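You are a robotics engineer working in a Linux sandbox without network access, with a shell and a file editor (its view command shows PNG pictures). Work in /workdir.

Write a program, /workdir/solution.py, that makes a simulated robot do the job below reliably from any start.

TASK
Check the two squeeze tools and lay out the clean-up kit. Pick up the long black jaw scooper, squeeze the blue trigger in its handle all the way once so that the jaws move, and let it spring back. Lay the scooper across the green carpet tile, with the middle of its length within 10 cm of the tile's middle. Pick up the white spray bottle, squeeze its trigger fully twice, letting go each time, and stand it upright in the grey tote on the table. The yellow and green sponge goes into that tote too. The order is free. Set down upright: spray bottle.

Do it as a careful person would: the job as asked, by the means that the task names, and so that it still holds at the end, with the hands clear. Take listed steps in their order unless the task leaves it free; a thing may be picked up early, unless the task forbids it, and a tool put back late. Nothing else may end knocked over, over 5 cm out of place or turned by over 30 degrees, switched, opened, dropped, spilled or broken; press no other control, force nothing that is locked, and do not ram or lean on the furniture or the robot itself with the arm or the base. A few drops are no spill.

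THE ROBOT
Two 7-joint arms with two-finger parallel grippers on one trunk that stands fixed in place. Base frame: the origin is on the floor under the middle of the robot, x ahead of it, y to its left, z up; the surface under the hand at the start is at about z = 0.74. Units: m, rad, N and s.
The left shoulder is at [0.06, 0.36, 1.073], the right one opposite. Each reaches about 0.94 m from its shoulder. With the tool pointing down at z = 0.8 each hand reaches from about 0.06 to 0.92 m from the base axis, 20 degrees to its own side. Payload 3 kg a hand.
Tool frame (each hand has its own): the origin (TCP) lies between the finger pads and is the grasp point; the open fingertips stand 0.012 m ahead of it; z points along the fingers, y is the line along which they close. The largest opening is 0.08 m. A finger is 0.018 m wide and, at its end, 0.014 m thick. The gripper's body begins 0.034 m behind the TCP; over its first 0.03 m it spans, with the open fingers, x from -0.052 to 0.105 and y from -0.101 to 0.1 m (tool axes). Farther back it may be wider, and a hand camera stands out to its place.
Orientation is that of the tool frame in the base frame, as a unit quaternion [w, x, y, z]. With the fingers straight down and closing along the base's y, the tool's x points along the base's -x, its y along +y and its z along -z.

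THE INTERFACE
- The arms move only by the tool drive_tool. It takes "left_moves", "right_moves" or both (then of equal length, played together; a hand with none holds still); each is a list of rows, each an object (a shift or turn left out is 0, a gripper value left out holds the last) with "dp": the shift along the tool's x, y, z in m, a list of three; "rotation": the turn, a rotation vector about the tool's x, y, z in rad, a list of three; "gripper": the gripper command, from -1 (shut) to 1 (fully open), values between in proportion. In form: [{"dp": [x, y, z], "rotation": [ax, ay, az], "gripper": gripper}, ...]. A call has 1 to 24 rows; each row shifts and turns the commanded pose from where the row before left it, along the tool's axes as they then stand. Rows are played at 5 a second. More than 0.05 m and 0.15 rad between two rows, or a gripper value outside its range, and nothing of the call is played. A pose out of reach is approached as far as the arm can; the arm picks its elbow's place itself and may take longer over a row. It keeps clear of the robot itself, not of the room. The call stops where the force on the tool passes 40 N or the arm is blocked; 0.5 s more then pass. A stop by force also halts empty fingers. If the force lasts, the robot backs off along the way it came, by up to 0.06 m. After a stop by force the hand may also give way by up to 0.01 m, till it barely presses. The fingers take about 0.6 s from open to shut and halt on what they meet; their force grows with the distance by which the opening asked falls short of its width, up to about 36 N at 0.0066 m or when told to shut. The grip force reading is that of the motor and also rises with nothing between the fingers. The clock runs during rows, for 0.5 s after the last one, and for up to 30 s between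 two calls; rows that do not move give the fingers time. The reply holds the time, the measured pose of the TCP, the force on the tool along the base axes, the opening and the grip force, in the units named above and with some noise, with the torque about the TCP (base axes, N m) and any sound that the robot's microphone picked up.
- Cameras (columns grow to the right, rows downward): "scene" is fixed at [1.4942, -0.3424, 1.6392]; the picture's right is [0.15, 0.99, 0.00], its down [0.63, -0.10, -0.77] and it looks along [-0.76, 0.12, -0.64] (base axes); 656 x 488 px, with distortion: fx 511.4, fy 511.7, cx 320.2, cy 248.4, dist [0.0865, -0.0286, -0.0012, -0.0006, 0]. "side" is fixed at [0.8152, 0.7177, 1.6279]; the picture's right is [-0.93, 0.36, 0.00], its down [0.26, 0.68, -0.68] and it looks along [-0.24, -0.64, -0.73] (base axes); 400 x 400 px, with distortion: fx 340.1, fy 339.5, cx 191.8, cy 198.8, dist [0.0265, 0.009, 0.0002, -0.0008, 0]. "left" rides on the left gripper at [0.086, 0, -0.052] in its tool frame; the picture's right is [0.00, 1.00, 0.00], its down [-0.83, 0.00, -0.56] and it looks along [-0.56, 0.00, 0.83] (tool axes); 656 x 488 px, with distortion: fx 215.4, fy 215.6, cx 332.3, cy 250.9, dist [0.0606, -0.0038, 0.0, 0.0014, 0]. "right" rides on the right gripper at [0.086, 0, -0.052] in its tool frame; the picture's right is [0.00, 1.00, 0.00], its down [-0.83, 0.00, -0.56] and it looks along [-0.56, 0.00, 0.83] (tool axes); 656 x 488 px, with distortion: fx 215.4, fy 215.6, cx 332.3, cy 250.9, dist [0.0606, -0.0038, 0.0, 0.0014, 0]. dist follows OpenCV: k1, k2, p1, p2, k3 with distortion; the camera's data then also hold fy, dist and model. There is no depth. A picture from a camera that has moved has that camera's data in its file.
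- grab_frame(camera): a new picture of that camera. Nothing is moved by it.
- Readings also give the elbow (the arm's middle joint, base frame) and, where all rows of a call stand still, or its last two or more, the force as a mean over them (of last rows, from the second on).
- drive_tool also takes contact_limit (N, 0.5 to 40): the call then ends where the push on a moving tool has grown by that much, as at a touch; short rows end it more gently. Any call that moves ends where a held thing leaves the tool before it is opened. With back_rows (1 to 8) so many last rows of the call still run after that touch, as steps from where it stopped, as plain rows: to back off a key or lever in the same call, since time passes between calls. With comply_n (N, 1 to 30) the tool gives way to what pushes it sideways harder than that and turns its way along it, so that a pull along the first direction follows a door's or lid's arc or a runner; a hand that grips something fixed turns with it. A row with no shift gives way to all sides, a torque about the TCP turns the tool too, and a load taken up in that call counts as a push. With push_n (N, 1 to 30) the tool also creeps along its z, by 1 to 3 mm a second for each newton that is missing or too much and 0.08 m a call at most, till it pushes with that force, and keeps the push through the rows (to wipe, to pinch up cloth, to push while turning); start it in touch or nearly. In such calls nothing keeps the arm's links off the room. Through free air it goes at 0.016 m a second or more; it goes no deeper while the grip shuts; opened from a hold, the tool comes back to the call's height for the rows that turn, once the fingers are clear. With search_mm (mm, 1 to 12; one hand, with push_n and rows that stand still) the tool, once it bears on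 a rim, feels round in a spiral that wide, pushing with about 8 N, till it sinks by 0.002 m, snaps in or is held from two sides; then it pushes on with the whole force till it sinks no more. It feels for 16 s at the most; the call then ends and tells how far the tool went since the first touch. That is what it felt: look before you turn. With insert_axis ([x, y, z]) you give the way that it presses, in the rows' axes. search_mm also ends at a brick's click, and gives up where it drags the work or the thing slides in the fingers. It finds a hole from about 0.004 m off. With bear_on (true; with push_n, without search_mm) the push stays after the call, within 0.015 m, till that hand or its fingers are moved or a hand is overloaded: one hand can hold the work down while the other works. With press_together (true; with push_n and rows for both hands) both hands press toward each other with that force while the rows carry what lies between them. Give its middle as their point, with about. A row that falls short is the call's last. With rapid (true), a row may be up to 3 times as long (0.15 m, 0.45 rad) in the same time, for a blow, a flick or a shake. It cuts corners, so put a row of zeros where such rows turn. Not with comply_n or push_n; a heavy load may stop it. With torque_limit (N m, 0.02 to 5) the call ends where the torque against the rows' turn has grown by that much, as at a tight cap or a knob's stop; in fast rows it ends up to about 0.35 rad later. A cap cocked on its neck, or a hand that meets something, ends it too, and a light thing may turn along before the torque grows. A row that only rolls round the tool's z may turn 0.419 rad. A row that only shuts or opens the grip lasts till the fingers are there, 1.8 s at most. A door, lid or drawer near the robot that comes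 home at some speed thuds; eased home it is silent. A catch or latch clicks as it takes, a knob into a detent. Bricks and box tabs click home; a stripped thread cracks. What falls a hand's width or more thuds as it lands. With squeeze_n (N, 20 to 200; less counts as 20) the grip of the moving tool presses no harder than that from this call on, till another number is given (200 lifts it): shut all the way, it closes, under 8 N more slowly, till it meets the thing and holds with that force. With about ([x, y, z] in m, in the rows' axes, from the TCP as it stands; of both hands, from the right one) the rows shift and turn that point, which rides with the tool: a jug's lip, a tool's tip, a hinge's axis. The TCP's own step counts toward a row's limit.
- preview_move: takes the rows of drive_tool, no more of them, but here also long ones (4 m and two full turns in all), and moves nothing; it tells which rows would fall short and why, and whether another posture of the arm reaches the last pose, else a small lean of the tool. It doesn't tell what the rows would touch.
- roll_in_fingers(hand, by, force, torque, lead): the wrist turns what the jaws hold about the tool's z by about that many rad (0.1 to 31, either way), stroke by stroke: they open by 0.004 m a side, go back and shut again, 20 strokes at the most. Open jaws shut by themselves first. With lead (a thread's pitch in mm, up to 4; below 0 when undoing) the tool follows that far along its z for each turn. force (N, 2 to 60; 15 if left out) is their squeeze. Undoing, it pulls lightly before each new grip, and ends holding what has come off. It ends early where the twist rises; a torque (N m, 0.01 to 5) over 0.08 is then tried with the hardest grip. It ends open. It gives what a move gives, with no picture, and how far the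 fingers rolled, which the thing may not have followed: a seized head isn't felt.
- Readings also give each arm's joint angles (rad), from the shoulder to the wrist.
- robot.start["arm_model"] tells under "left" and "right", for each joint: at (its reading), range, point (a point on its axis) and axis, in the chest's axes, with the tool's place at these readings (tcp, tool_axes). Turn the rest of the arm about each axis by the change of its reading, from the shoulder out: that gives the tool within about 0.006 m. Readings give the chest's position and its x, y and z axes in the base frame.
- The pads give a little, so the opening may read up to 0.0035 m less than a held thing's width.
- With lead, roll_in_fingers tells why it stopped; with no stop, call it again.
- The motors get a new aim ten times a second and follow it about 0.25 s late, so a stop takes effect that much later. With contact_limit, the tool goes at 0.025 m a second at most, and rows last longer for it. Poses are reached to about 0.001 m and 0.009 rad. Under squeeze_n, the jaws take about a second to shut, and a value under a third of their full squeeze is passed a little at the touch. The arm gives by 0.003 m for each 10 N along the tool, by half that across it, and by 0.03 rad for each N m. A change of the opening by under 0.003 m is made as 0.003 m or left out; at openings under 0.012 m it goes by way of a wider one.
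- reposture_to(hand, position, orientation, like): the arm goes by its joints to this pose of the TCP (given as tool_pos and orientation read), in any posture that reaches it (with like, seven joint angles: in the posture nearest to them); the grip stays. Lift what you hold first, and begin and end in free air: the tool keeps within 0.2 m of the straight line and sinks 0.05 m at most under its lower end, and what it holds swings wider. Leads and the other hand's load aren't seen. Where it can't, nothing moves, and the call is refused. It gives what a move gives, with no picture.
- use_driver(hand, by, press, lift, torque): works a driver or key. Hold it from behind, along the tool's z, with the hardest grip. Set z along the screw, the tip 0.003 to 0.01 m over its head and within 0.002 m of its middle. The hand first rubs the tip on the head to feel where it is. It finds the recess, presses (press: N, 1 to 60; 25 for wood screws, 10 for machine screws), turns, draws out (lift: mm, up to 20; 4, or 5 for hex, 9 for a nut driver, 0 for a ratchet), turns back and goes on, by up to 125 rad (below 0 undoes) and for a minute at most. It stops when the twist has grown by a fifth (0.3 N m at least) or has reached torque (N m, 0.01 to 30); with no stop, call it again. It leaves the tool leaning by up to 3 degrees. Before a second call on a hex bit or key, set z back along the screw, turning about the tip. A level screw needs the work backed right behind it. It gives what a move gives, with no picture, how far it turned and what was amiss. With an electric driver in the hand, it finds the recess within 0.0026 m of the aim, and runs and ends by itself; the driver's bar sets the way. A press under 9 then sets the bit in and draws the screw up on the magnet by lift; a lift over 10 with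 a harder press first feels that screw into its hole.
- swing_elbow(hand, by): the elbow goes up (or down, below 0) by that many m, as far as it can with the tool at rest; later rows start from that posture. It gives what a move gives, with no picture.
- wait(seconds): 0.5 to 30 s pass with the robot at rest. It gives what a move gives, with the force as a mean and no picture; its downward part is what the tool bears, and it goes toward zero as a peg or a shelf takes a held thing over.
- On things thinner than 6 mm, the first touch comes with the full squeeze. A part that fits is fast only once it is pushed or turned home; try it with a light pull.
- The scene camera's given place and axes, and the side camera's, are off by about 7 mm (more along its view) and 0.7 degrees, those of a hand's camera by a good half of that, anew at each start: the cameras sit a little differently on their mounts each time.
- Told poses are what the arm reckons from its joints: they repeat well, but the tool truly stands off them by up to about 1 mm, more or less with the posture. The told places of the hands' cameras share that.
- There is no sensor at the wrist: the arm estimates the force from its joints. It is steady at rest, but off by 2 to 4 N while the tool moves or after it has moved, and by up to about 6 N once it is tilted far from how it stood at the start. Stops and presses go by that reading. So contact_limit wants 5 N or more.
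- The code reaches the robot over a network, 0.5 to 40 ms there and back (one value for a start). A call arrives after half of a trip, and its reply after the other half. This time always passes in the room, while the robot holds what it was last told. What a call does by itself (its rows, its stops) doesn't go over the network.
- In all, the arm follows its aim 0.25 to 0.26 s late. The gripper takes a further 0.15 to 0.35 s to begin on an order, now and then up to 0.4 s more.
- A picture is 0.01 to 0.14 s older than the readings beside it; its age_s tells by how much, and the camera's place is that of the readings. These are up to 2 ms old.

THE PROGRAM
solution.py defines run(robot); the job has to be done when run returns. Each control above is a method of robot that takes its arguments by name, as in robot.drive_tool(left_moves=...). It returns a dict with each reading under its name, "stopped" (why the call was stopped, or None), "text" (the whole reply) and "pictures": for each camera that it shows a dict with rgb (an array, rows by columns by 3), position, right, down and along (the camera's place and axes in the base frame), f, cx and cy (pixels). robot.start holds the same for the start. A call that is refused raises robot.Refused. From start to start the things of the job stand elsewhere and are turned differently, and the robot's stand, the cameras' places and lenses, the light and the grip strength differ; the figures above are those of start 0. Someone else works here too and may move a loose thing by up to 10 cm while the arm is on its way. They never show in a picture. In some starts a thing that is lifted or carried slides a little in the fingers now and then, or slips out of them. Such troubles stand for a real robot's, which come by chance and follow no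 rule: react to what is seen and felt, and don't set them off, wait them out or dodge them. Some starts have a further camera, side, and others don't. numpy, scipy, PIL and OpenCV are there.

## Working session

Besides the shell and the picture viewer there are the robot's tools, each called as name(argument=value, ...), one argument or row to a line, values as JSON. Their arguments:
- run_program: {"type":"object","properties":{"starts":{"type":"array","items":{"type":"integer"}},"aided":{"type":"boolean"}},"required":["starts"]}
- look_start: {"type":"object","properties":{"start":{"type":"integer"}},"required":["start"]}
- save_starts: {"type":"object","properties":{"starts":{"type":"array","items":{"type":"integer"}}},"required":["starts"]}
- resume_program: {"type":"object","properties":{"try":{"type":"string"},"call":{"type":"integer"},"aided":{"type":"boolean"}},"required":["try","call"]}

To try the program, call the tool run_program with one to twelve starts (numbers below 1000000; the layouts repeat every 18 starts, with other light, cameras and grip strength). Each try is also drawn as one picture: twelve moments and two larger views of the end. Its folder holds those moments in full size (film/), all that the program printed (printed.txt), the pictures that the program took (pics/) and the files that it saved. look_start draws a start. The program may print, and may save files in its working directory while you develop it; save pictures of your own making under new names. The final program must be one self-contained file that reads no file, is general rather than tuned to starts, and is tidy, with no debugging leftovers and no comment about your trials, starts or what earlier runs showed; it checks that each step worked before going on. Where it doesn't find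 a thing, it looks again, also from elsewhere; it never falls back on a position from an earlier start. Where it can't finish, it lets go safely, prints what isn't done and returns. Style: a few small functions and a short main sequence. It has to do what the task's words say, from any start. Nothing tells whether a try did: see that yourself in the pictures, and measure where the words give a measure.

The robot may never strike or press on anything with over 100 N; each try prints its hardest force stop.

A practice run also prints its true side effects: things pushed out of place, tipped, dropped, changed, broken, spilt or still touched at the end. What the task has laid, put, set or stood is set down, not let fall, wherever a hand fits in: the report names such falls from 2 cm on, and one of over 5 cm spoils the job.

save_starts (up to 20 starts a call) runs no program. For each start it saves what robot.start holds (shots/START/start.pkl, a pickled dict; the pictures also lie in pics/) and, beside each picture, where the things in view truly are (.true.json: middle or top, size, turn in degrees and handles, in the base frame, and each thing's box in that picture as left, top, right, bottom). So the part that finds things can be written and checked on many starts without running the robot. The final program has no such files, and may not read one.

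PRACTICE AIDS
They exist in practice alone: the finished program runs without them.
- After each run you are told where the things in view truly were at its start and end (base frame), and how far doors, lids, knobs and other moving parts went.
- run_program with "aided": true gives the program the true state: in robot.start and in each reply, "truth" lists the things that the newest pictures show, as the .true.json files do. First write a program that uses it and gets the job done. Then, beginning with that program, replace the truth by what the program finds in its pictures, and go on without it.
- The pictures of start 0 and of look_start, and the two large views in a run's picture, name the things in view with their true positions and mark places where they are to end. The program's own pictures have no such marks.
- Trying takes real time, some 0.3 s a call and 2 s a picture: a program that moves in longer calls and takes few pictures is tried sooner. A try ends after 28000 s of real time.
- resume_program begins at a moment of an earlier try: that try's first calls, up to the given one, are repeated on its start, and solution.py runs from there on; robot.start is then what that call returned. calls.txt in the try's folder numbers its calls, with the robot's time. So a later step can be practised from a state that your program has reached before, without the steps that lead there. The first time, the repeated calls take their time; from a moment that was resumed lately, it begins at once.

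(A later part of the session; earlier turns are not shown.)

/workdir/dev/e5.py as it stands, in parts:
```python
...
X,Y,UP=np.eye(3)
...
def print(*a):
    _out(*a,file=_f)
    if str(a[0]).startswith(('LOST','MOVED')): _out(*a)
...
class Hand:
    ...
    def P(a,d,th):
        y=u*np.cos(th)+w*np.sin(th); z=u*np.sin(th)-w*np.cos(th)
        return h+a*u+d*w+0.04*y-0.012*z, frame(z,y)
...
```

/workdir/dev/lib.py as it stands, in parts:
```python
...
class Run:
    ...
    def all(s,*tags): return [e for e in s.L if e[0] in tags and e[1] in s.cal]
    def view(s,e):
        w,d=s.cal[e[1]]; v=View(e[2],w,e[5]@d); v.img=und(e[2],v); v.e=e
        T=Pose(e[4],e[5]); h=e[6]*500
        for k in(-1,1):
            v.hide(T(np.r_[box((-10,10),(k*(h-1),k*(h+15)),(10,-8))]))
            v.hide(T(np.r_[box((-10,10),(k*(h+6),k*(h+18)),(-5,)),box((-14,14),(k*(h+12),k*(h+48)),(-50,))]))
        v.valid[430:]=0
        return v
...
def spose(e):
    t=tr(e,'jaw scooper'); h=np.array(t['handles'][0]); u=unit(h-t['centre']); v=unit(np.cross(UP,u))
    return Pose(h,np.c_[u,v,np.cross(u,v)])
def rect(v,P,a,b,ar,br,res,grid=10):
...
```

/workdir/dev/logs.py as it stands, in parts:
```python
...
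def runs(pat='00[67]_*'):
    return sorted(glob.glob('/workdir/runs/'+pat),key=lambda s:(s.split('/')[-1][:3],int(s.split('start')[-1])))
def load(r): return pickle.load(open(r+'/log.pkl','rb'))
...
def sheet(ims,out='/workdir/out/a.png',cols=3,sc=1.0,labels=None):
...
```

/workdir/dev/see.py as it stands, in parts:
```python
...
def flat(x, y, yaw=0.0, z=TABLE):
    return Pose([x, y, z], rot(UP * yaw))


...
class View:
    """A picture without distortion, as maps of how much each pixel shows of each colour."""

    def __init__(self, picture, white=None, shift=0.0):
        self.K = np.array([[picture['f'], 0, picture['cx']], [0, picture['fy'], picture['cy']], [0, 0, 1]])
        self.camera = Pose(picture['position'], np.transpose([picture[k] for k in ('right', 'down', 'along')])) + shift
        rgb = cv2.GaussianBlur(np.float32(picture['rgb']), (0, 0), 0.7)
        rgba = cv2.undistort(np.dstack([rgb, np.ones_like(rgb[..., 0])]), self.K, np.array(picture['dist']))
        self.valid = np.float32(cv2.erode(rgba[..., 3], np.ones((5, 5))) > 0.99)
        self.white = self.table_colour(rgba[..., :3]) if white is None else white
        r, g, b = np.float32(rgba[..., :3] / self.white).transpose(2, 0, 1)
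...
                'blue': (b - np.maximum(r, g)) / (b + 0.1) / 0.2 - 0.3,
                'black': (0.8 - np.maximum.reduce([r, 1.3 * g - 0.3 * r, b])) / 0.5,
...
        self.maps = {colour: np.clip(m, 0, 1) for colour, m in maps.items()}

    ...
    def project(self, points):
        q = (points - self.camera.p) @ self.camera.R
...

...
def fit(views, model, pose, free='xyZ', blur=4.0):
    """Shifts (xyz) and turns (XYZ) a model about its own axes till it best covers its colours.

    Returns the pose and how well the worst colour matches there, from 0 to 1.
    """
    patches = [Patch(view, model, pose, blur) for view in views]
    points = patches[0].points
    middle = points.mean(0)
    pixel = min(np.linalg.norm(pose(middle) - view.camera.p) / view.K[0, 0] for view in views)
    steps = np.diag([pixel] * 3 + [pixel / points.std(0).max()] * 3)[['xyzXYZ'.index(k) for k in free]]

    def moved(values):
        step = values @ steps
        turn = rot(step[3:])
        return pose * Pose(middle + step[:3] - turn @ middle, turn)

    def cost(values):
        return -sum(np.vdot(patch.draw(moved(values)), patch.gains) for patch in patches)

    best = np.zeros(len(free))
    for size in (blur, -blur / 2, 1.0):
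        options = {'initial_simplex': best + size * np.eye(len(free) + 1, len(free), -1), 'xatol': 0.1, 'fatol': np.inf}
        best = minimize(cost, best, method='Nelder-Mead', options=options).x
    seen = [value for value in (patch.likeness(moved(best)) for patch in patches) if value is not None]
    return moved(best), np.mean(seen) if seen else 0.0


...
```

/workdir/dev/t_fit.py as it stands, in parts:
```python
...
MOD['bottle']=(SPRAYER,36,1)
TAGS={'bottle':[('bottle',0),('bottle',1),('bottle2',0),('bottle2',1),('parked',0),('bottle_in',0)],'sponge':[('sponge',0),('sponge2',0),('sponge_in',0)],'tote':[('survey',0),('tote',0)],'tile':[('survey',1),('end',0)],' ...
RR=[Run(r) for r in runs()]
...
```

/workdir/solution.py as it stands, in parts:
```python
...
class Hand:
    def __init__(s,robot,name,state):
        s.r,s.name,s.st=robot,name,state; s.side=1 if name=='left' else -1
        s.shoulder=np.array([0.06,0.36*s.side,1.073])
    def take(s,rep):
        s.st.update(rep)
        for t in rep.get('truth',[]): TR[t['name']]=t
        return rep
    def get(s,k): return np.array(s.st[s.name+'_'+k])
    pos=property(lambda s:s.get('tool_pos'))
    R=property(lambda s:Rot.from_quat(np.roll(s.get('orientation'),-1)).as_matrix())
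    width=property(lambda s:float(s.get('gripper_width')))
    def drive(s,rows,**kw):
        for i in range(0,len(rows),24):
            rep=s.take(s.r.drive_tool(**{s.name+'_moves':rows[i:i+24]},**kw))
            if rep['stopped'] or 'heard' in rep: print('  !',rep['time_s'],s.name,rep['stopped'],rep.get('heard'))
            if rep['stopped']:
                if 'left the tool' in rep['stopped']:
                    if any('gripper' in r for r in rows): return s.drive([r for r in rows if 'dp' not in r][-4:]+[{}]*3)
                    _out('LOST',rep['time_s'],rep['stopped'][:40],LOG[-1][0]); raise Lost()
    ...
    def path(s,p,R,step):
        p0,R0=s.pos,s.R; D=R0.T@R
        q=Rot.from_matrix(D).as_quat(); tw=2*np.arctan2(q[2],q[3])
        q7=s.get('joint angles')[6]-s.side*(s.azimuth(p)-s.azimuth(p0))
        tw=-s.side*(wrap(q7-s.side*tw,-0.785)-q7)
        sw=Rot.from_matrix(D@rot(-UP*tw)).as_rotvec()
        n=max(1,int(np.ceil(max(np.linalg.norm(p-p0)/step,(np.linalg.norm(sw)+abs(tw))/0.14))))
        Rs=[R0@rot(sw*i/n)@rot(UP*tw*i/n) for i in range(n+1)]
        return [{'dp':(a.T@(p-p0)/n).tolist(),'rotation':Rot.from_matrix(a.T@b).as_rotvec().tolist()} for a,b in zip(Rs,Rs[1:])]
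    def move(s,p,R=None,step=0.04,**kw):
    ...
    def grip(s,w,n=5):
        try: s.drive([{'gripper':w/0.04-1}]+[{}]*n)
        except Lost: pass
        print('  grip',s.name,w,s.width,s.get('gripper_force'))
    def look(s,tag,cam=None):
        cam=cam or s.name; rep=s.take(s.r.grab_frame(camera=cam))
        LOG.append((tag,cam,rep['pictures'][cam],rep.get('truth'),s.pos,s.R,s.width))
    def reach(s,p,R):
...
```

View /workdir/out/a.png

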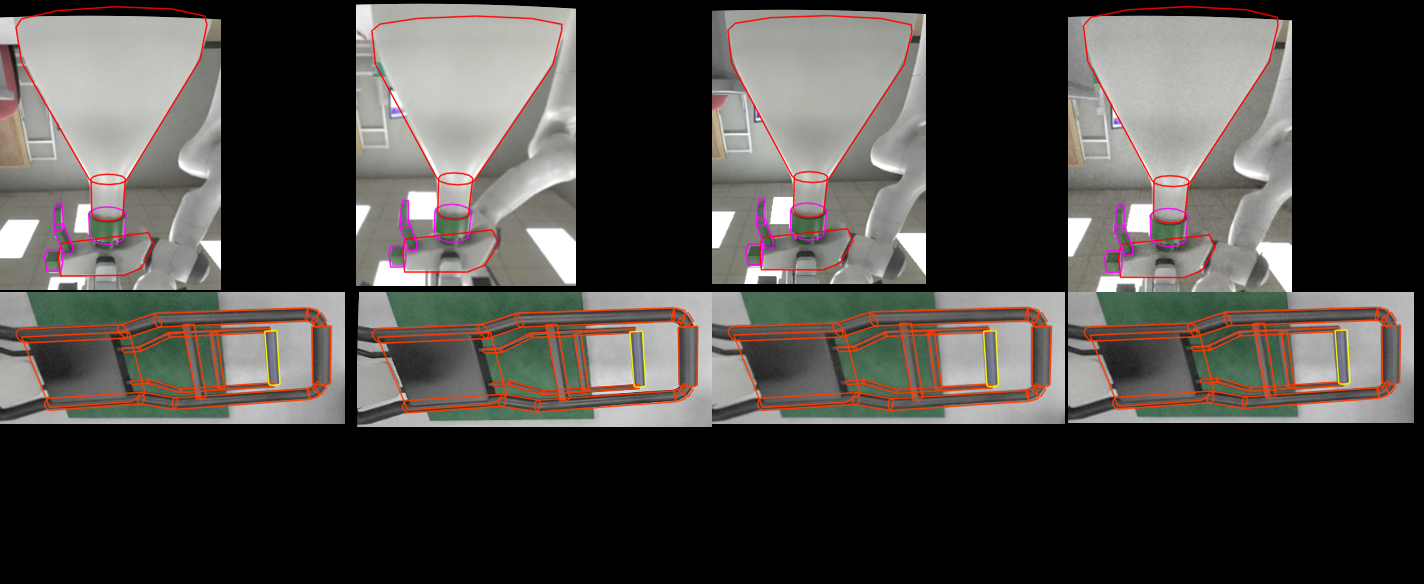

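```bash
cd /workdir/dev && cat > t_avg.py <<'E'
from t_scan import *
RR=[Run(r) for r in runs()]
def avg(tags,ar,br,res,w=0):
    acc=0;n=0
    for R in RR:
        for e in R.all(*tags):
            v=R.view(e); P=spose(e)
            A=np.arange(*ar,res); B=np.arange(*br,res)
            G=P((A[None,:,None]*X+B[:,None,None]*Y+w*UP)/1000); uv=np.float32(v.project(G))
            val=cv2.remap(v.valid,uv,None,cv2.INTER_LINEAR); acc=acc+val*cv2.remap(v.maps['black']+v.maps['blue'],uv,None,cv2.INTER_LINEAR); n=n+val
    return A,B,acc/(n+1e-3)
def edges(x,p,t=0.02):
    g=np.gradient(cv2.GaussianBlur(p[None].astype(np.float32),(0,0),1.5)[0])
    return ' '.join('%s%.1f'%('[' if g[i]>0 else ']',x[i]) for i in range(1,len(g)-1) if abs(g[i])>t and abs(g[i])>=abs(g[i-1]) and abs(g[i])>abs(g[i+1]))
for tags,ar in ((['scooper'],(-600,-60)),(['scooper2'],(-560,-200)),(['handle0'],(-340,40)),(['handle'],(-300,40))):
    A,B,I=avg(tags,ar,(-80,80),0.5)
    print(tags,'along',edges(A,I[abs(B)<12].mean(0),.008))
    for u in (-470,-300,-100,-35):
        if A[0]<u<A[-1]: print('   across',u,edges(B,I[:,abs(A-u)<15].mean(1),.008))
E
python t_avg.py
```

```text
['scooper'] along ]-592.0 [-589.0 ]-585.5 [-569.0 ]-523.5 [-517.5 ]-513.0 [-399.0 ]-388.5 [-358.5 [-336.5 [-333.0 [-327.5 ]-317.5 ]-234.5 [-201.0 ]-191.5 [-177.5 [-168.0 ]-157.5 ]-150.5 [-140.0 ]-127.0 [-102.0 [-99.0 ]-84.5 [-76.0 ]-62.5
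   across -470 [-59.5 ]-55.0 [-48.5 ]-43.5 [-40.0 ]-33.5 [-28.0 ]-12.0 [32.0 ]38.0 [41.5 ]46.5 [52.5 ]57.0
   across -300 [-49.5 ]-40.0 [34.0 ]37.0 [40.5 ]46.0 ]52.5
   across -100 [-61.0 [-52.5 ]-40.5 ]-32.5 ]-23.5 [29.0 ]36.5 [40.5 ]45.5 [49.5 ]55.5
['scooper2'] along ]-510.0 ]-501.5 ]-495.0 [-398.5 ]-388.0 [-335.5 [-326.5 ]-311.5 [-230.5 ]-228.0 ]-225.5 ]-210.0 [-202.0
   across -470 [-62.5 ]-58.0 [-54.5 [-49.0 ]-40.5 [-36.5 ]-32.5 [-2.5 ]25.0 [32.0 ]38.5 [41.5 ]46.0 [48.5 [53.0 ]57.5 ]70.0
   across -300 [-52.0 ]30.0 [33.0 ]35.5 [39.0 ]58.0
['handle0'] along [-333.5 [-330.0 [-246.0 ]-234.5 [-167.5 ]-163.0 [-157.0 ]-152.0 [-139.5 ]-135.5 [-131.5 ]-124.0 [-71.0 ]-66.0 [-60.0 ]-56.0 [-12.5 ]2.0 [7.5 ]12.0
   across -300 [-62.0 [-49.5 ]-39.5 ]47.0
   across -100 [-58.0 [-49.0 ]-43.0 [-38.0 ]-32.5 [31.5 ]38.0 [42.0 ]47.5 [53.0 ]57.5
   across -35 [-58.5 ]-53.5 [-50.0 ]-42.5 [42.5 ]47.5 [51.5 ]57.5
['handle'] along [-251.5 [-248.5 [-245.0 ]-231.0 [-167.0 ]-164.5 [-158.0 ]-151.5 [-139.0 ]-136.5 [-131.5 ]-127.5 ]-108.0 [-70.5 ]-66.5 ]-62.5 [-59.0 ]-56.0 [-13.0 ]5.0 [10.0 ]14.0
   across -100 [-60.5 ]-56.5 [-53.5 [-49.5 ]-42.5 [-39.5 ]-32.5 [31.0 ]33.5 [35.5 ]38.0 [41.5 ]47.0 [49.5 ]51.5 [53.5 ]57.5
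   across -35 [-61.0 ]-42.0 [42.0 ]47.5 [50.5 ]57.5 [66.0 [78.0
```

```bash
cd /workdir/dev && python - <<'E'
from lib import *
for r in ('006_start4','006_start5'):
    last=None
    for e in load('/workdir/runs/'+r):
        t=tr(e,'carpet tile')
        if t and t['centre']!=last: print(r,e[0],e[1],t['centre'],t['yaw']); last=t['centre']
        elif t: prev=e[0]
for r in ('007_start16','007_start10'):
    L=load('/workdir/runs/'+r); print(tr(L[1],'jaw scooper'),tr(L[-1],'jaw scooper'))
ims=[]
for r in ('007_start16','007_start11'):
    R=Run('/workdir/runs/'+r); e=R.L[-1] if r.endswith('16') else R.L[1]
    ims.append(rect(R.view(e),flat(0,0),Y,-X,(-1100,100),(-800,-200),1.6,grid=20))
sheet(ims,cols=2)
E
grep -n -m3 -B3 -A6 '!' ../runs/007_start8/log.txt | cut -c1-220 | head -24; grep -h '!' ../runs/007_start10/log.txt
```

```text
006_start4 survey left [0.47, -0.45, 0.742] -90.0
006_start4 scooper_held0 right [0.544, -0.433, 0.742] -90.0
006_start5 survey left [0.47, -0.4, 0.742] -90.0
006_start5 scooper_held0 right [0.408, -0.393, 0.742] -90.0
{'name': 'jaw scooper', 'centre': [0.635, -0.393, 0.782], 'size': [0.12, 0.032, 0.604], 'yaw': 2.0, 'tilt': 96, 'foot_top_z': [0.735, 0.828], 'handles': [[0.625, -0.105, 0.752]]} {'name': 'jaw scooper', 'centre': [0.387, -0.431, 0.782], 'size': [0.12, 0.032, 0.604], 'yaw': 2.0, 'tilt': 96, 'foot_top_z': [0.735, 0.828], 'handles': [[0.378, -0.143, 0.752]]}
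{'name': 'jaw scooper', 'centre': [0.635, -0.393, 0.782], 'size': [0.12, 0.032, 0.604], 'yaw': 2.0, 'tilt': 96, 'foot_top_z': [0.735, 0.828], 'handles': [[0.625, -0.105, 0.752]]} {'name': 'jaw scooper', 'centre': [0.47, -0.364, 0.782], 'size': [0.12, 0.032, 0.604], 'yaw': 2.0, 'tilt': 96, 'foot_top_z': [0.735, 0.828], 'handles': [[0.462, -0.076, 0.752]]}
11-15.6 left [0.4443 0.171  0.996 ]  w 0.08 F [0.5 0.4 0.2] q [ 0.4 -0.3  0.1  2.6  0.   0.8 -1. ]
12-     spray bottle {'centre': [0.444, 0.173, 0.875], 'yaw': -81.0, 'tilt': 0}
13-  grip left 0 0.0241 41.5
14:  ! 19.1 left stopped in row 4 (left hand): the force on the tool passed its limit at 40 N (the readings are from after the stop); the commanded pose is now the measured one None
15-19.1 left [0.4439 0.1715 1.0559] SHORT 0.038 0.006 w 0.0264 F [-0.5  0.3 -0.3] q [ 0.4 -0.3  0.1  2.5  0.   0.9 -1. ]
16-     spray bottle {'centre': [0.442, 0.176, 0.875], 'yaw': -81.0, 'tilt': 0}
17-24.8 left [ 0.42  -0.12   1.056]  w 0.0244 F [ 0.7  0.  -0.9] q [ 0.1  0.3  0.9  1.9 -0.2  1.1 -3.6]
18-     spray bottle {'centre': [0.448, 0.173, 0.875], 'yaw': -91.0, 'tilt': 0}
19-26.1 left [ 0.42 -0.12  1.01]  w 0.0244 F [-0.3  0.3 -0.4] q [ 0.1  0.3  0.9  2.  -0.3  1.  -3.6]
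20-27.4 left [ 0.42 -0.12  0.99]  w 0.0244 F [0.1 0.  0. ] q [ 0.1  0.3  0.8  2.  -0.3  1.  -3.6]
--
26-     sponge {'centre': [0.474, 0.357, 0.756]}
27-41.5 left [0.474 0.357 0.84 ]  w 0.08 F [ 0.6  0.1 -0.9] q [-2.  -0.2  2.1  2.7  0.5  0.4 -0.9]
28-     sponge {'centre': [0.474, 0.357, 0.756]}
29:  ! 42.3 left stopped in row 2 (left hand): the arm was blocked (forearm on something outside); the commanded pose is now the measured one None
30-42.3 left [0.474 0.357 0.762] SHORT 0.079 0.026 w 0.08 F [ 0.1 -0.4 -0.3] q [-2.  -0.2  2.1  2.6  0.6  0.4 -1. ]
31-  grip left 0.048 0.0478 0.1
32-46.2 left [0.474 0.357 0.98 ]  w 0.0478 F [ 0.1  0.8 -0.6] q [-1.  -0.5  1.   2.6  0.5  0.9 -0.9]
33-48.4 left [0.7202 0.1916 0.98  ]  w 0.0478 F [ 0.7  0.4 -0.6] q [-2.1 -0.8  2.2  1.6  0.7  1.2 -0.3]
34-51.2 left [0.7202 0.1916 0.769 ]  w 0.0478 F [ 0.4  1.1 -0.7] q [-2.3 -1.1  2.4  1.6  0.9  0.9 -0.4]
35-  grip left 0.08 0.08 0.1
--
52-76.9 right [ 0.4345 -0.27    1.014 ]  w 0.08 F [ 1.   0.6 -0.4] q [ 1.3 -0.4 -1.6  2.6  1.1  1.4 -2.5]
53-     spray bottle {'centre': [0.419, -0.15, 0.936], 'yaw': 180.0, 'tilt': 0}
  ! 30.9 left stopped in row 4 (left hand): the force on the tool changed by as much as was asked; the commanded pose now lies on the row's line, as far along as the tool got None
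  ! 49.8 left stopped in row 4 (left hand): the held thing left the tool; the commanded pose is now the measured one None
  ! 88.7 right stopped in row 7 (right hand): the held thing left the tool; the commanded pose is now the measured one click
  ! 95.2 right stopped in row 7 (right hand): the held thing left the tool; the commanded pose is now the measured one click
  ! 115.0 left stopped in row 7 (left hand): the force on the tool changed by as much as was asked; the commanded pose now lies on the row's line, as far along as the tool got None
  ! 147.2 left stopped in row 12 (left hand): the held thing left the tool; the commanded pose is now the measured one None
```

View /workdir/out/a.png

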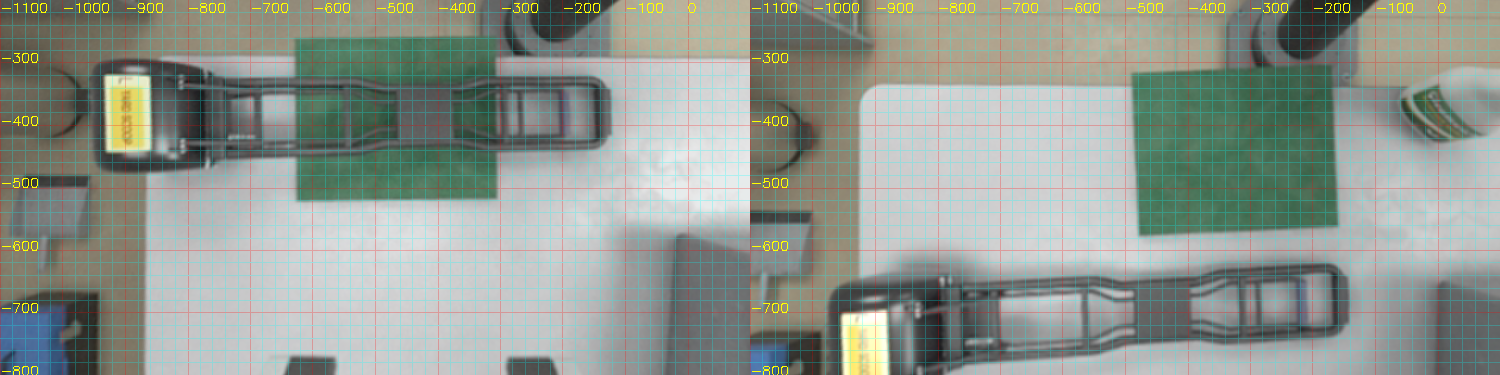

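```bash
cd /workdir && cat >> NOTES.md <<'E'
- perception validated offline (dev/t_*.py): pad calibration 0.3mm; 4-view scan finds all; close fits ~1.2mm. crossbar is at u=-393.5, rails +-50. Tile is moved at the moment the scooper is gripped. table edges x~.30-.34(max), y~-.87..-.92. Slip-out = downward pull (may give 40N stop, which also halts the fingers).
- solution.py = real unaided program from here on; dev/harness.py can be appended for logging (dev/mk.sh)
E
cat > dev/main.py <<'E'
"""Checks the spray bottle and the jaw scooper and lays out the clean-up kit.

Each thing is a model of coloured convex parts, which is searched for in the hand cameras' pictures and fitted
again from close by. Parts are given in mm, all else in m and rad.
"""
import itertools
from collections import namedtuple

import cv2
import numpy as np
from scipy.optimize import minimize
from scipy.spatial.transform import Rotation

X, Y, UP = np.eye(3)
TABLE, TOTE_FLOOR, RIM, BOTTLE_TOP = 0.74, 0.744, 0.92, 1.015
TRAVEL = 1.09
TRIES = 5


class Trouble(Exception):
    """A step did not go as planned."""


def require(condition, complaint):
    if not condition:
        raise Trouble(complaint)


# ---------------------------------------------------------------- geometry

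def unit(v):
    return np.asarray(v, float) / np.linalg.norm(v)


def rot(vector):
    return Rotation.from_rotvec(vector).as_matrix()


def wrap(angle):
    return (angle + np.pi) % (2 * np.pi) - np.pi


def frame(z, y):
    z = unit(z)
    y = unit(y - z * np.dot(y, z))
    return np.c_[np.cross(y, z), y, z]


def downward(yaw=0.0, pitch=0.0):
    return rot(UP * yaw) @ rot(Y * pitch) @ frame(-UP, Y)


class Pose:
    """A place p with axes R. Calling it takes points from its own frame to the outer one."""

    def __init__(self, p=(0, 0, 0), R=np.eye(3)):
        self.p, self.R = np.array(p, float), R
        self.yaw = np.arctan2(R[1, 0], R[0, 0])

    def __call__(self, points):
        return np.asarray(points, float) @ self.R.T + self.p

    def __mul__(self, other):
        return Pose(self(other.p), self.R @ other.R)

    def __add__(self, shift):
        return Pose(self.p + shift, self.R)

    def inverse(self):
        return Pose(-self.R.T @ self.p, self.R.T)

    def at_height(self, z):
        return Pose([*self.p[:2], z], self.R)


def flat(x, y, yaw=0.0, z=TABLE):
    return Pose([x, y, z], rot(UP * yaw))


def apart(a, b):
    return np.linalg.norm(a.p[:2] - b.p[:2])


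def box(xs, ys, zs):
    return np.array(list(itertools.product(xs, ys, zs))) / 1000


def rod(a, b, radius):
    turns = np.arange(12) * np.pi / 6
    ring = radius * np.c_[np.cos(turns), np.sin(turns)] @ np.linalg.svd([np.subtract(b, a)])[2][1:]
    return np.r_[ring + a, ring + b] / 1000


def slab(outline, half):
    return np.array([(x, y, z) for x, z in outline for y in (-half, half)]) / 1000


def rails(course, radius):
    return [('black', rod((a, side * v, 0), (b, side * w, 0), radius))
            for side in (-1, 1) for (a, v), (b, w) in zip(course, course[1:])]


def placed(pose, parts):
    return [(colour, pose(part)) for colour, part in parts]


# ---------------------------------------------------------------- the things

# marks: the parts to search for; sides: how often a thing looks the same in a turn; half: its outline on the table
Thing = namedtuple('Thing', 'name parts marks sides half likeness')

PADS = [('black', box((-8, 8.5), (40 * side, 49 * side), (-6.2, 8.5))) for side in (-1, 1)]
CARPET = [('green', box((-160, 160), (-130, 130), (5,)))]
FOAM = [('yellow', box((-46, 46), (-31, 31), (0, 24))), ('green', box((-46, 46), (-31, 31), (24, 32)))]
TOTE_RIM = [('white', box(xs, ys, (180,))) for s in (-1, 1)
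            for xs, ys in (((-160, 160), (139 * s, 149 * s)), ((169 * s, 179 * s), (-130, 130)))]

# The bottle's frame has its origin in the middle of the base, and the nozzle toward -x.
SPRAYER = [('white', slab([(-44, 246), (-44, 270), (18, 270), (34, 261), (42, 235)], 11)),
           ('green', box((-58, -44), (-7, 7), (251, 267))),
           ('green', slab([(-40, 247), (-33, 247), (-40, 222), (-47, 222)], 6)),
           ('green', slab([(-47, 222), (-40, 222), (-39, 202), (-44, 202)], 6)),
           ('green', rod((0, 0, 210), (0, 0, 231), 16))]
SHOULDER = [('white', rod((0, 0, 180), (0, 0, 210), 13.5)),
            ('white', np.r_[rod((0, 0, 90), (0, 0, 108), 54) * [1, 0.53, 1], rod((0, 0, 176), (0, 0, 177), 15)])]
HEAD_HEIGHT, COLLAR = 0.254, np.array([0.016, 0, 0.214])

# The scooper's frame has its origin in the grip bar, and the jaws toward -x.
HANDLE = (rails([(0, 38), (-6, 47), (-18, 50), (-190, 50), (-232, 39), (-338, 39)], 7)
          + rails([(-65, 35), (-185, 35), (-222, 20), (-240, 20)], 2.5)
          + [('black', rod((0, -37, 0), (0, 37, 0), 12)), ('blue', rod((-63.5, -33, 0), (-63.5, 33, 0), 7)),
             ('black', box((-164, -155), (-45, 45), (-5, 5))), ('black', box((-135, -129), (-35, 35), (-3, 3))),
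             ('black', box((-324, -236), (-38, 38), (-15, 15)))])
SHAFT = (rails([(-338, 39), (-385, 50), (-570, 50)], 7) + rails([(-324, 20), (-348, 20), (-385, 35), (-555, 35)], 2.5)
         + [('black', box((-398, -389), (-45, 45), (-5, 5))), ('black', box((-518, -511), (-35, 35), (-3, 3)))])
SCOOPER_AT_REST = Pose([0.33, 0, 0.012], rot(Y * 0.104))
CROSSBAR = Pose([-0.3935, 0, -0.002], frame(-UP, X))
FRAME = placed(SCOOPER_AT_REST, HANDLE + SHAFT)

TILE = Thing('tile', CARPET, CARPET, 2, (0.16, 0.13), 0.25)
SPONGE = Thing('sponge', FOAM, FOAM, 2, (0.048, 0.032), 0.37)
TOTE = Thing('tote', TOTE_RIM, TOTE_RIM, 2, (0.18, 0.15), 0.27)
BOTTLE = Thing('spray bottle', SPRAYER, SPRAYER[:2], 1, (0.056, 0.03), 0.27)
SCOOPER = Thing('scooper', FRAME, FRAME, 1, (0.345, 0.06), 0.23)


# ---------------------------------------------------------------- seeing

FAINT = {'green': 0.2, 'yellow': 0.2, 'blue': 0.2, 'black': 0.15, 'white': 0.05}


def fill(image, pixels, ink):
    cv2.fillConvexPoly(image, cv2.convexHull(np.int32(np.clip(pixels, -5000, 5000) * 16)), ink, cv2.LINE_AA, 4)


def contrast(image, valid, blur):
    around = cv2.GaussianBlur(image * valid, (0, 0), blur) / (cv2.GaussianBlur(valid, (0, 0), blur) + 1e-6)
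    return (image - around) * valid


class View:
    """A picture without distortion, as maps of how much each pixel shows of each colour."""

    def __init__(self, picture, white, shift):
        self.K = np.array([[picture['f'], 0, picture['cx']], [0, picture['fy'], picture['cy']], [0, 0, 1]])
        self.camera = Pose(picture['position'], np.transpose([picture[k] for k in ('right', 'down', 'along')])) + shift
        rgb = cv2.GaussianBlur(np.float32(picture['rgb']), (0, 0), 0.7)
        rgba = cv2.undistort(np.dstack([rgb, np.ones_like(rgb[..., 0])]), self.K, np.array(picture['dist']))
        self.valid = np.float32(cv2.erode(rgba[..., 3], np.ones((5, 5))) > 0.99)
        self.white = self.table_colour(rgba[..., :3]) if white is None else white
        r, g, b = np.float32(rgba[..., :3] / self.white).transpose(2, 0, 1)
        maps = {'green': (g - np.maximum(r, b)) / (g + 0.1) / 0.2 - 0.2,
                'yellow': (np.minimum(r, g) - b) / (r + 0.1) / 0.3 - 0.3,
                'blue': (b - np.maximum(r, g)) / (b + 0.1) / 0.2 - 0.3,
                'black': (0.8 - np.maximum.reduce([r, 1.3 * g - 0.3 * r, b])) / 0.5,
                'white': np.minimum.reduce([r, g, b]) / 1.3}
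        self.maps = {colour: np.clip(values, 0, 1) for colour, values in maps.items()}

    def table_colour(self, rgb):
        samples = self.on_plane(rgb, TABLE, np.arange(0.35, 0.75, 0.01), np.arange(-0.6, 0.5, 0.01)).reshape(-1, 3)
        samples = samples[samples.min(1) > 0]
        return np.median(samples[samples.min(1) >= np.median(samples.min(1))], axis=0)

    def project(self, points):
        q = self.camera.inverse()(points)
        return q[..., :2] / np.maximum(q[..., 2:], 0.005) * self.K.diagonal()[:2] + self.K[:2, 2]

    def on_plane(self, image, z, xs, ys):
        grid = np.stack(np.meshgrid(xs, ys, [z], indexing='ij'), -1)[:, :, 0]
        return cv2.remap(image, np.float32(self.project(grid)), None, cv2.INTER_LINEAR)

    def hide(self, points):
        fill(self.valid, self.project(points), 0)


class Patch:
    """The piece of a view round a model, on which that model can be drawn in poses nearby."""

    def __init__(self, view, parts, pose, blur):
        colours = sorted({colour for colour, _ in parts})
        parts = sorted(parts, key=lambda part: -np.linalg.norm(pose(part[1].mean(0)) - view.camera.p))
        self.view, self.blur = view, blur
        self.inks = [[255 * (colour == c) for c in colours] for colour, _ in parts]
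        self.points = np.concatenate([part for _, part in parts])
        self.cuts = np.cumsum([len(part) for _, part in parts])[:-1]
        pixels = view.project(pose(self.points))
        self.corner = np.clip(pixels.min(0) - 30, 0, np.subtract(view.valid.shape[::-1], 2)).astype(int)
        end = np.maximum(pixels.max(0) + 30, self.corner + 2).astype(int)
        crop = np.s_[self.corner[1]:end[1], self.corner[0]:end[0]]
        self.valid = view.valid[crop]
        self.gains = np.dstack([np.tanh(contrast(view.maps[c][crop], self.valid, blur) / FAINT[c]) for c in colours])

    def draw(self, pose):
        image = np.zeros(self.gains.shape, np.uint8)
        for pixels, ink in zip(np.split(self.view.project(pose(self.points)) - self.corner, self.cuts), self.inks):
            fill(image, pixels, ink)
        return image

    def likeness(self, pose):
        """The share of the model's outline that the picture bears out."""
        drawn = np.float32(self.draw(pose)) / 255
        ideal = np.dstack([contrast(layer, self.valid, self.blur) for layer in drawn.transpose(2, 0, 1)])
        return np.vdot(ideal, self.gains) / (abs(ideal).sum() + 10)


def fit(views, parts, pose, free='xyZ', blurs=(8, 4)):
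    """Shifts (xyz) and turns (XYZ) a model about its own axes till it best covers its colours in the views."""
    points = np.concatenate([part for _, part in parts])
    middle = points.mean(0)
    pixel = min(np.linalg.norm(pose(middle) - view.camera.p) / view.K[0, 0] for view in views)
    steps = np.diag([pixel] * 3 + [pixel / points.std(0).max()] * 3)[['xyzXYZ'.index(k) for k in free]]

    def moved(values):
        shift, turn = np.split(values @ steps, 2)
        return pose * Pose(middle + shift - rot(turn) @ middle, rot(turn))

    def cost(values):
        trial = moved(values)
        return -sum(np.vdot(patch.draw(trial), patch.gains) for patch in patches)

    best = np.zeros(len(free))
    for blur in blurs:
        patches = [Patch(view, parts, moved(best), blur) for view in views]
        for size in (blur, -blur / 3):
            simplex = best + size * np.eye(len(free) + 1, len(free), -1)
            best = minimize(cost, best, method='Nelder-Mead',
                            options={'initial_simplex': simplex, 'xatol': 0.1, 'fatol': np.inf}).x
    return moved(best), np.mean(sorted(patch.likeness(moved(best)) for patch in patches)[-2:])


def scan(views, thing, middle, spread):
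    """Yields the likeliest places of a thing, from the views laid out flat at the heights of its parts."""
    radius = max(np.hypot(*part.T[:2]).max() for _, part in thing.marks)
    cell = np.clip(radius / 40, 0.004, 0.007)
    blur = max(2.0, thing.half[1] / cell / 6)
    xs, ys = (np.arange(m - s - radius, m + s + radius, cell) for m, s in zip(middle, spread))
    yaws = np.arange(0, 2 * np.pi / thing.sides, min(0.17, 3 * cell / radius))
    keys = [(colour, round(part[:, 2].max(), 2)) for colour, part in thing.marks]
    layers = {}
    for colour, z in set(keys):
        valid = [view.on_plane(view.valid, TABLE + z, xs, ys) for view in views]
        maps = [view.on_plane(view.maps[colour], TABLE + z, xs, ys) for view in views]
        gains = [np.tanh(contrast(m, v, blur) / FAINT[colour]) for m, v in zip(maps, valid)]
        layers[colour, z] = sum(gains) / np.sqrt(sum(valid) + 1e-3)
    half = int(radius / cell + 3 * blur)
    scores = np.zeros((len(yaws), len(xs), len(ys)), np.float32)
    for score, yaw in zip(scores, yaws):
        stencils = {key: np.zeros((2 * half + 1,) * 2, np.uint8) for key in layers}
        for key, (_, part) in zip(keys, thing.marks):
            fill(stencils[key], flat(0, 0, yaw)(part)[:, 1::-1] / cell + half, 255)
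        for key, stencil in stencils.items():
            ideal = np.float32(stencil) - cv2.GaussianBlur(np.float32(stencil), (0, 0), blur)
            score += cv2.filter2D(layers[key], -1, ideal / abs(ideal).sum(), borderType=cv2.BORDER_CONSTANT)
    for _ in range(3):
        k, i, j = np.unravel_index(scores.argmax(), scores.shape)
        yield flat(xs[i], ys[j], yaws[k])
        scores[np.ix_(np.cos(yaws - yaws[k]) > 0.8, abs(xs - xs[i]) < 0.025, abs(ys - ys[j]) < 0.025)] = -np.inf


def find(views, thing, near=None):
    """The pose of a thing anywhere on the table, or near where it was; None if it is not seen."""
    guesses = scan(views, thing, (0.6, -0.1), (0.42, 0.68)) if near is None else scan(views, thing, near.p, (0.12, 0.12))
    guesses = list(guesses) + ([] if near is None else [near])
    fits = [fit(views, thing.parts, guess, blurs=(7,) if thing is TILE else (4,)) for guess in guesses]
    pose, likeness = max(zip(fits, (0.05, 0, 0, 0.03)), key=lambda item: item[0][1] + item[1])[0]
    return pose if likeness > thing.likeness else None


# ---------------------------------------------------------------- the hands

class Hand:
    def __init__(self, robot, name):
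        self.robot, self.name, self.side = robot, name, 1 if name == 'left' else -1
        self.shoulder = np.array([0.06, 0.36 * self.side, 1.073])
        self.home = Pose([0.42, 0.45 * self.side, 1.2], downward())
        self.white, self.camera_error = None, None
        self.command = 0.08
        self.put_back = None
        self.read(robot.start)

    def read(self, reply):
        def reading(key):
            return reply[f'{self.name}_{key}']
        self.pose = Pose(reading('tool_pos'), Rotation.from_quat(np.roll(reading('orientation'), -1)).as_matrix())
        self.width, self.force = reading('gripper_width'), reading('gripper_force')
        self.roll = reading('joint angles')[6]

    def bearing(self, pose):
        return np.arctan2(*(pose.p - self.shoulder)[1::-1])

    def wrist(self, pose):
        """The wrist's centre, and the way from the tool's axis to it."""
        inward = frame(pose.R[:, 2], self.shoulder - pose.p)[:, 1]
        return pose([0, 0, -0.207]) + 0.088 * inward, inward

    def reach_left(self, pose):
        return 0.715 - np.linalg.norm(self.wrist(pose)[0] - self.shoulder)

    def roll_left(self, pose):
        yaw = np.arctan2(-pose.R[0, 1], pose.R[1, 1])
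        return 2.86 - abs(wrap(self.side * (yaw - self.bearing(pose)) + 0.785))

    def balls(self, pose):
        """Centres and radii of balls that outline the gripper, the wrist and the forearm."""
        wrist, inward = self.wrist(pose)
        span = self.shoulder - wrist
        bend = np.arccos(np.clip((span @ span + 0.393 ** 2 - 0.326 ** 2) / (2 * 0.393 * np.linalg.norm(span)), -1, 1))
        forearm = frame(span, UP) @ [0, np.sin(bend), np.cos(bend)]
        bulge = wrist + 0.075 * np.cross(inward, pose.R[:, 2])
        links = [pose([0, 0, -0.15]), pose([0, 0, -0.22]), wrist, bulge, bulge + 0.08 * forearm,
                 wrist + 0.1 * forearm, wrist + 0.2 * forearm]
        body = pose(box((-52, 0, 52, 105), (-101, -50, 0, 50, 101), (-34, -90)))
        return np.r_[body, links], np.r_[np.zeros(len(body)), np.full(len(links), 0.056)]

    def rows(self, goal, step):
        """Rows along the straight line to a goal, rolling the way that keeps the last joint in its range."""
        turn = self.pose.R.T @ goal.R
        roll = 2 * np.arctan2(*Rotation.from_matrix(turn).as_quat()[2:])
        joint = self.roll - self.side * (self.bearing(goal) - self.bearing(self.pose))
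        roll = -self.side * (wrap(joint - self.side * roll + 0.785) - 0.785 - joint)
        swing = Rotation.from_matrix(turn @ rot(-UP * roll)).as_rotvec()
        shift = goal.p - self.pose.p
        count = int(max(np.linalg.norm(shift) / step, (np.linalg.norm(swing) + abs(roll)) / 0.14)) + 1
        axes = [self.pose.R @ rot(swing * t) @ rot(UP * roll * t) for t in np.linspace(0, 1, count + 1)]
        return [{'dp': (a.T @ shift / count).tolist(), 'rotation': Rotation.from_matrix(a.T @ b).as_rotvec().tolist()}
                for a, b in zip(axes, axes[1:])]

    def drive(self, rows, **options):
        """Plays rows, and tells why they were stopped, if they were."""
        for first in range(0, len(rows), 24):
            reply = self.robot.drive_tool(**{f'{self.name}_moves': rows[first:first + 24]}, **options)
            self.read(reply)
            if reply['stopped']:
                return reply['stopped']
        return None

    def move(self, goal, step=0.045, **options):
        stop = self.drive(self.rows(goal, step), **options)
        require(not stop, stop)
        require(np.linalg.norm(self.pose.p - goal.p) < 0.012, f'the {self.name} hand fell short of its goal')

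    def travel(self, goal):
        """Goes to a pose by way of the free air above all things."""
        if self.pose.p[2] < TRAVEL - 0.01:
            self.move(self.pose.at_height(TRAVEL))
        if goal.p[2] < TRAVEL:
            self.move(goal.at_height(TRAVEL))
        self.move(goal)

    def grip(self, width, shift=0.0):
        self.command = width
        if self.drive([{'gripper': width / 0.04 - 1, 'dp': [0, shift, 0]}] + [{}] * (2 if shift else 5)):
            self.drive([{'gripper': width / 0.04 - 1}] + [{}] * 3)

    def holds(self):
        return self.width > 0.004 and self.force > 1.5 and self.command < 0.06

    def take(self, goal, width, expected, what):
        """Goes down to a grasp, closes the fingers and checks that they met the thing."""
        self.move(goal + UP * 0.035, 0.03)
        self.move(goal, 0.01, contact_limit=10)
        self.put_back = goal
        self.grip(width)
        require(self.holds() and abs(self.width - expected) < 0.004, f'the fingers missed the {what}')

    def carry(self, goal, step=0.025):
        """Moves with a load. After a jolt that leaves it in the fingers, the move goes on once more."""
        if self.drive(self.rows(goal, step)):
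            self.grip(self.command)
            require(self.holds(), 'the load slipped out of the fingers')
            self.move(goal, step / 2)
        require(self.holds(), 'the load slipped out of the fingers')
        require(np.linalg.norm(self.pose.p - goal.p) < 0.012, f'the {self.name} hand fell short of its goal')

    def set_down(self, goal, opening=0.08, press=0.012):
        """Lowers the load till something bears it, lets go and draws back upward."""
        self.carry(goal + UP * 0.03)
        for _ in range(3):
            height = self.pose.p[2]
            stop = self.drive(self.rows(goal + UP * -press, 0.005), contact_limit=6)
            if not stop or height - self.pose.p[2] < 0.003:
                break
        self.grip(opening)
        self.put_back = None
        self.move(self.pose + UP * 0.06, 0.02)

    def look(self):
        picture = self.robot.grab_frame(camera=self.name)['pictures'][self.name]
        if self.camera_error is None:
            self.calibrate(picture)
        view = View(picture, self.white, self.pose.R @ -self.camera_error)
        for side in (-1, 1):
            inner = side * self.width * 500
            view.hide(self.pose(box((-10, 10), (inner - side, inner + side * 15), (-8, 10))))
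            view.hide(self.pose(np.r_[box((-10, 10), (inner + side * 6, inner + side * 18), (-5,)),
                                      box((-14, 14), (inner + side * 12, inner + side * 48), (-50,))]))
        view.valid[430:] = 0
        return view

    def calibrate(self, picture):
        """Takes the table's colour as white, and the camera's true place from where it shows the open pads."""
        view = View(picture, None, 0.0)
        pads = fit([view], PADS, self.pose, 'xyz', (8, 3))[0]
        self.white, self.camera_error = view.white, (self.pose.inverse() * pads).p

    def look_from(self, place, target):
        self.travel(Pose(place, frame(np.subtract(target, place), Y) @ rot(Y * 0.594)))
        return self.look()


# ---------------------------------------------------------------- the work place

class Bench:
    """Both hands, where each thing was last seen, and how often each trigger has been squeezed."""

    def __init__(self, robot):
        self.left, self.right = Hand(robot, 'left'), Hand(robot, 'right')
        self.seen = {}
        self.squeezes = {BOTTLE.name: 0, SCOOPER.name: 0}
        self.shifts = itertools.cycle([0.0, 0.09, -0.07])

    def __getitem__(self, thing):
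        for _ in range(3):
            if not self.seen.get(thing.name):
                self.survey(thing)
        require(self.seen[thing.name], f'the {thing.name} is not to be seen')
        return self.seen[thing.name]

    def __setitem__(self, thing, pose):
        self.seen[thing.name] = pose

    def survey(self, *things):
        """Looks over the table with the free hands, from other places each time."""
        x, views = 0.5 + next(self.shifts), []
        for hand, other, ys in ((self.right, self.left, (-0.15, -0.45)), (self.left, self.right, (0.12, 0.38))):
            if not hand.holds():
                if not other.holds() and other.pose.p[1] * other.side < 0.3:
                    other.travel(other.home)
                views += [hand.look_from([x, y, 1.26], [x + 0.1, y, TABLE]) for y in ys if
                          abs(y - other.pose.p[1]) > 0.25 or other.pose.p[2] < 1.0]
        for thing in things:
            self[thing] = find(views, thing)

    def approach(self, hand, thing, viewpoint):
        """Brings a hand over a thing, till the thing is seen from there where it was expected."""
        for _ in range(5):
            guess = self[thing]
            hand.travel(viewpoint(guess))
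            self[thing] = seen = find([hand.look()], thing, guess)
            if seen and apart(seen, guess) < 0.02 and abs(wrap(thing.sides * (seen.yaw - guess.yaw))) < 0.3:
                return seen
        raise Trouble(f'the {thing.name} is not where it seemed to be')

    def glance(self, hand, thing, place):
        """Checks from the side that a thing has not been moved, and notes its new place if it has."""
        before = self[thing]
        now = find([hand.look_from(place, before.p)], thing, before)
        if not now or apart(now, before) > 0.02:
            self[thing] = now
        return self[thing]

    def let_go(self):
        """Frees both hands, putting back what they hold, and takes them out of the way."""
        for hand in sorted((self.left, self.right), key=lambda h: h.put_back is not None):
            try:
                if hand.put_back and hand.holds():
                    height = max(hand.pose.p[2], hand.put_back.p[2]) + 0.03
                    hand.carry(hand.pose.at_height(height))
                    hand.carry(hand.put_back.at_height(height))
                    hand.set_down(hand.put_back)
            except Trouble as trouble:
                print(f'While putting a thing back: {trouble}')
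            hand.put_back = None
            hand.grip(0.08)
            hand.drive(hand.rows(hand.pose * Pose([0, 0, -0.06]), 0.02))
            hand.drive(hand.rows(hand.pose.at_height(max(TRAVEL, hand.pose.p[2])), 0.04))
            hand.drive(hand.rows(hand.home, 0.045))


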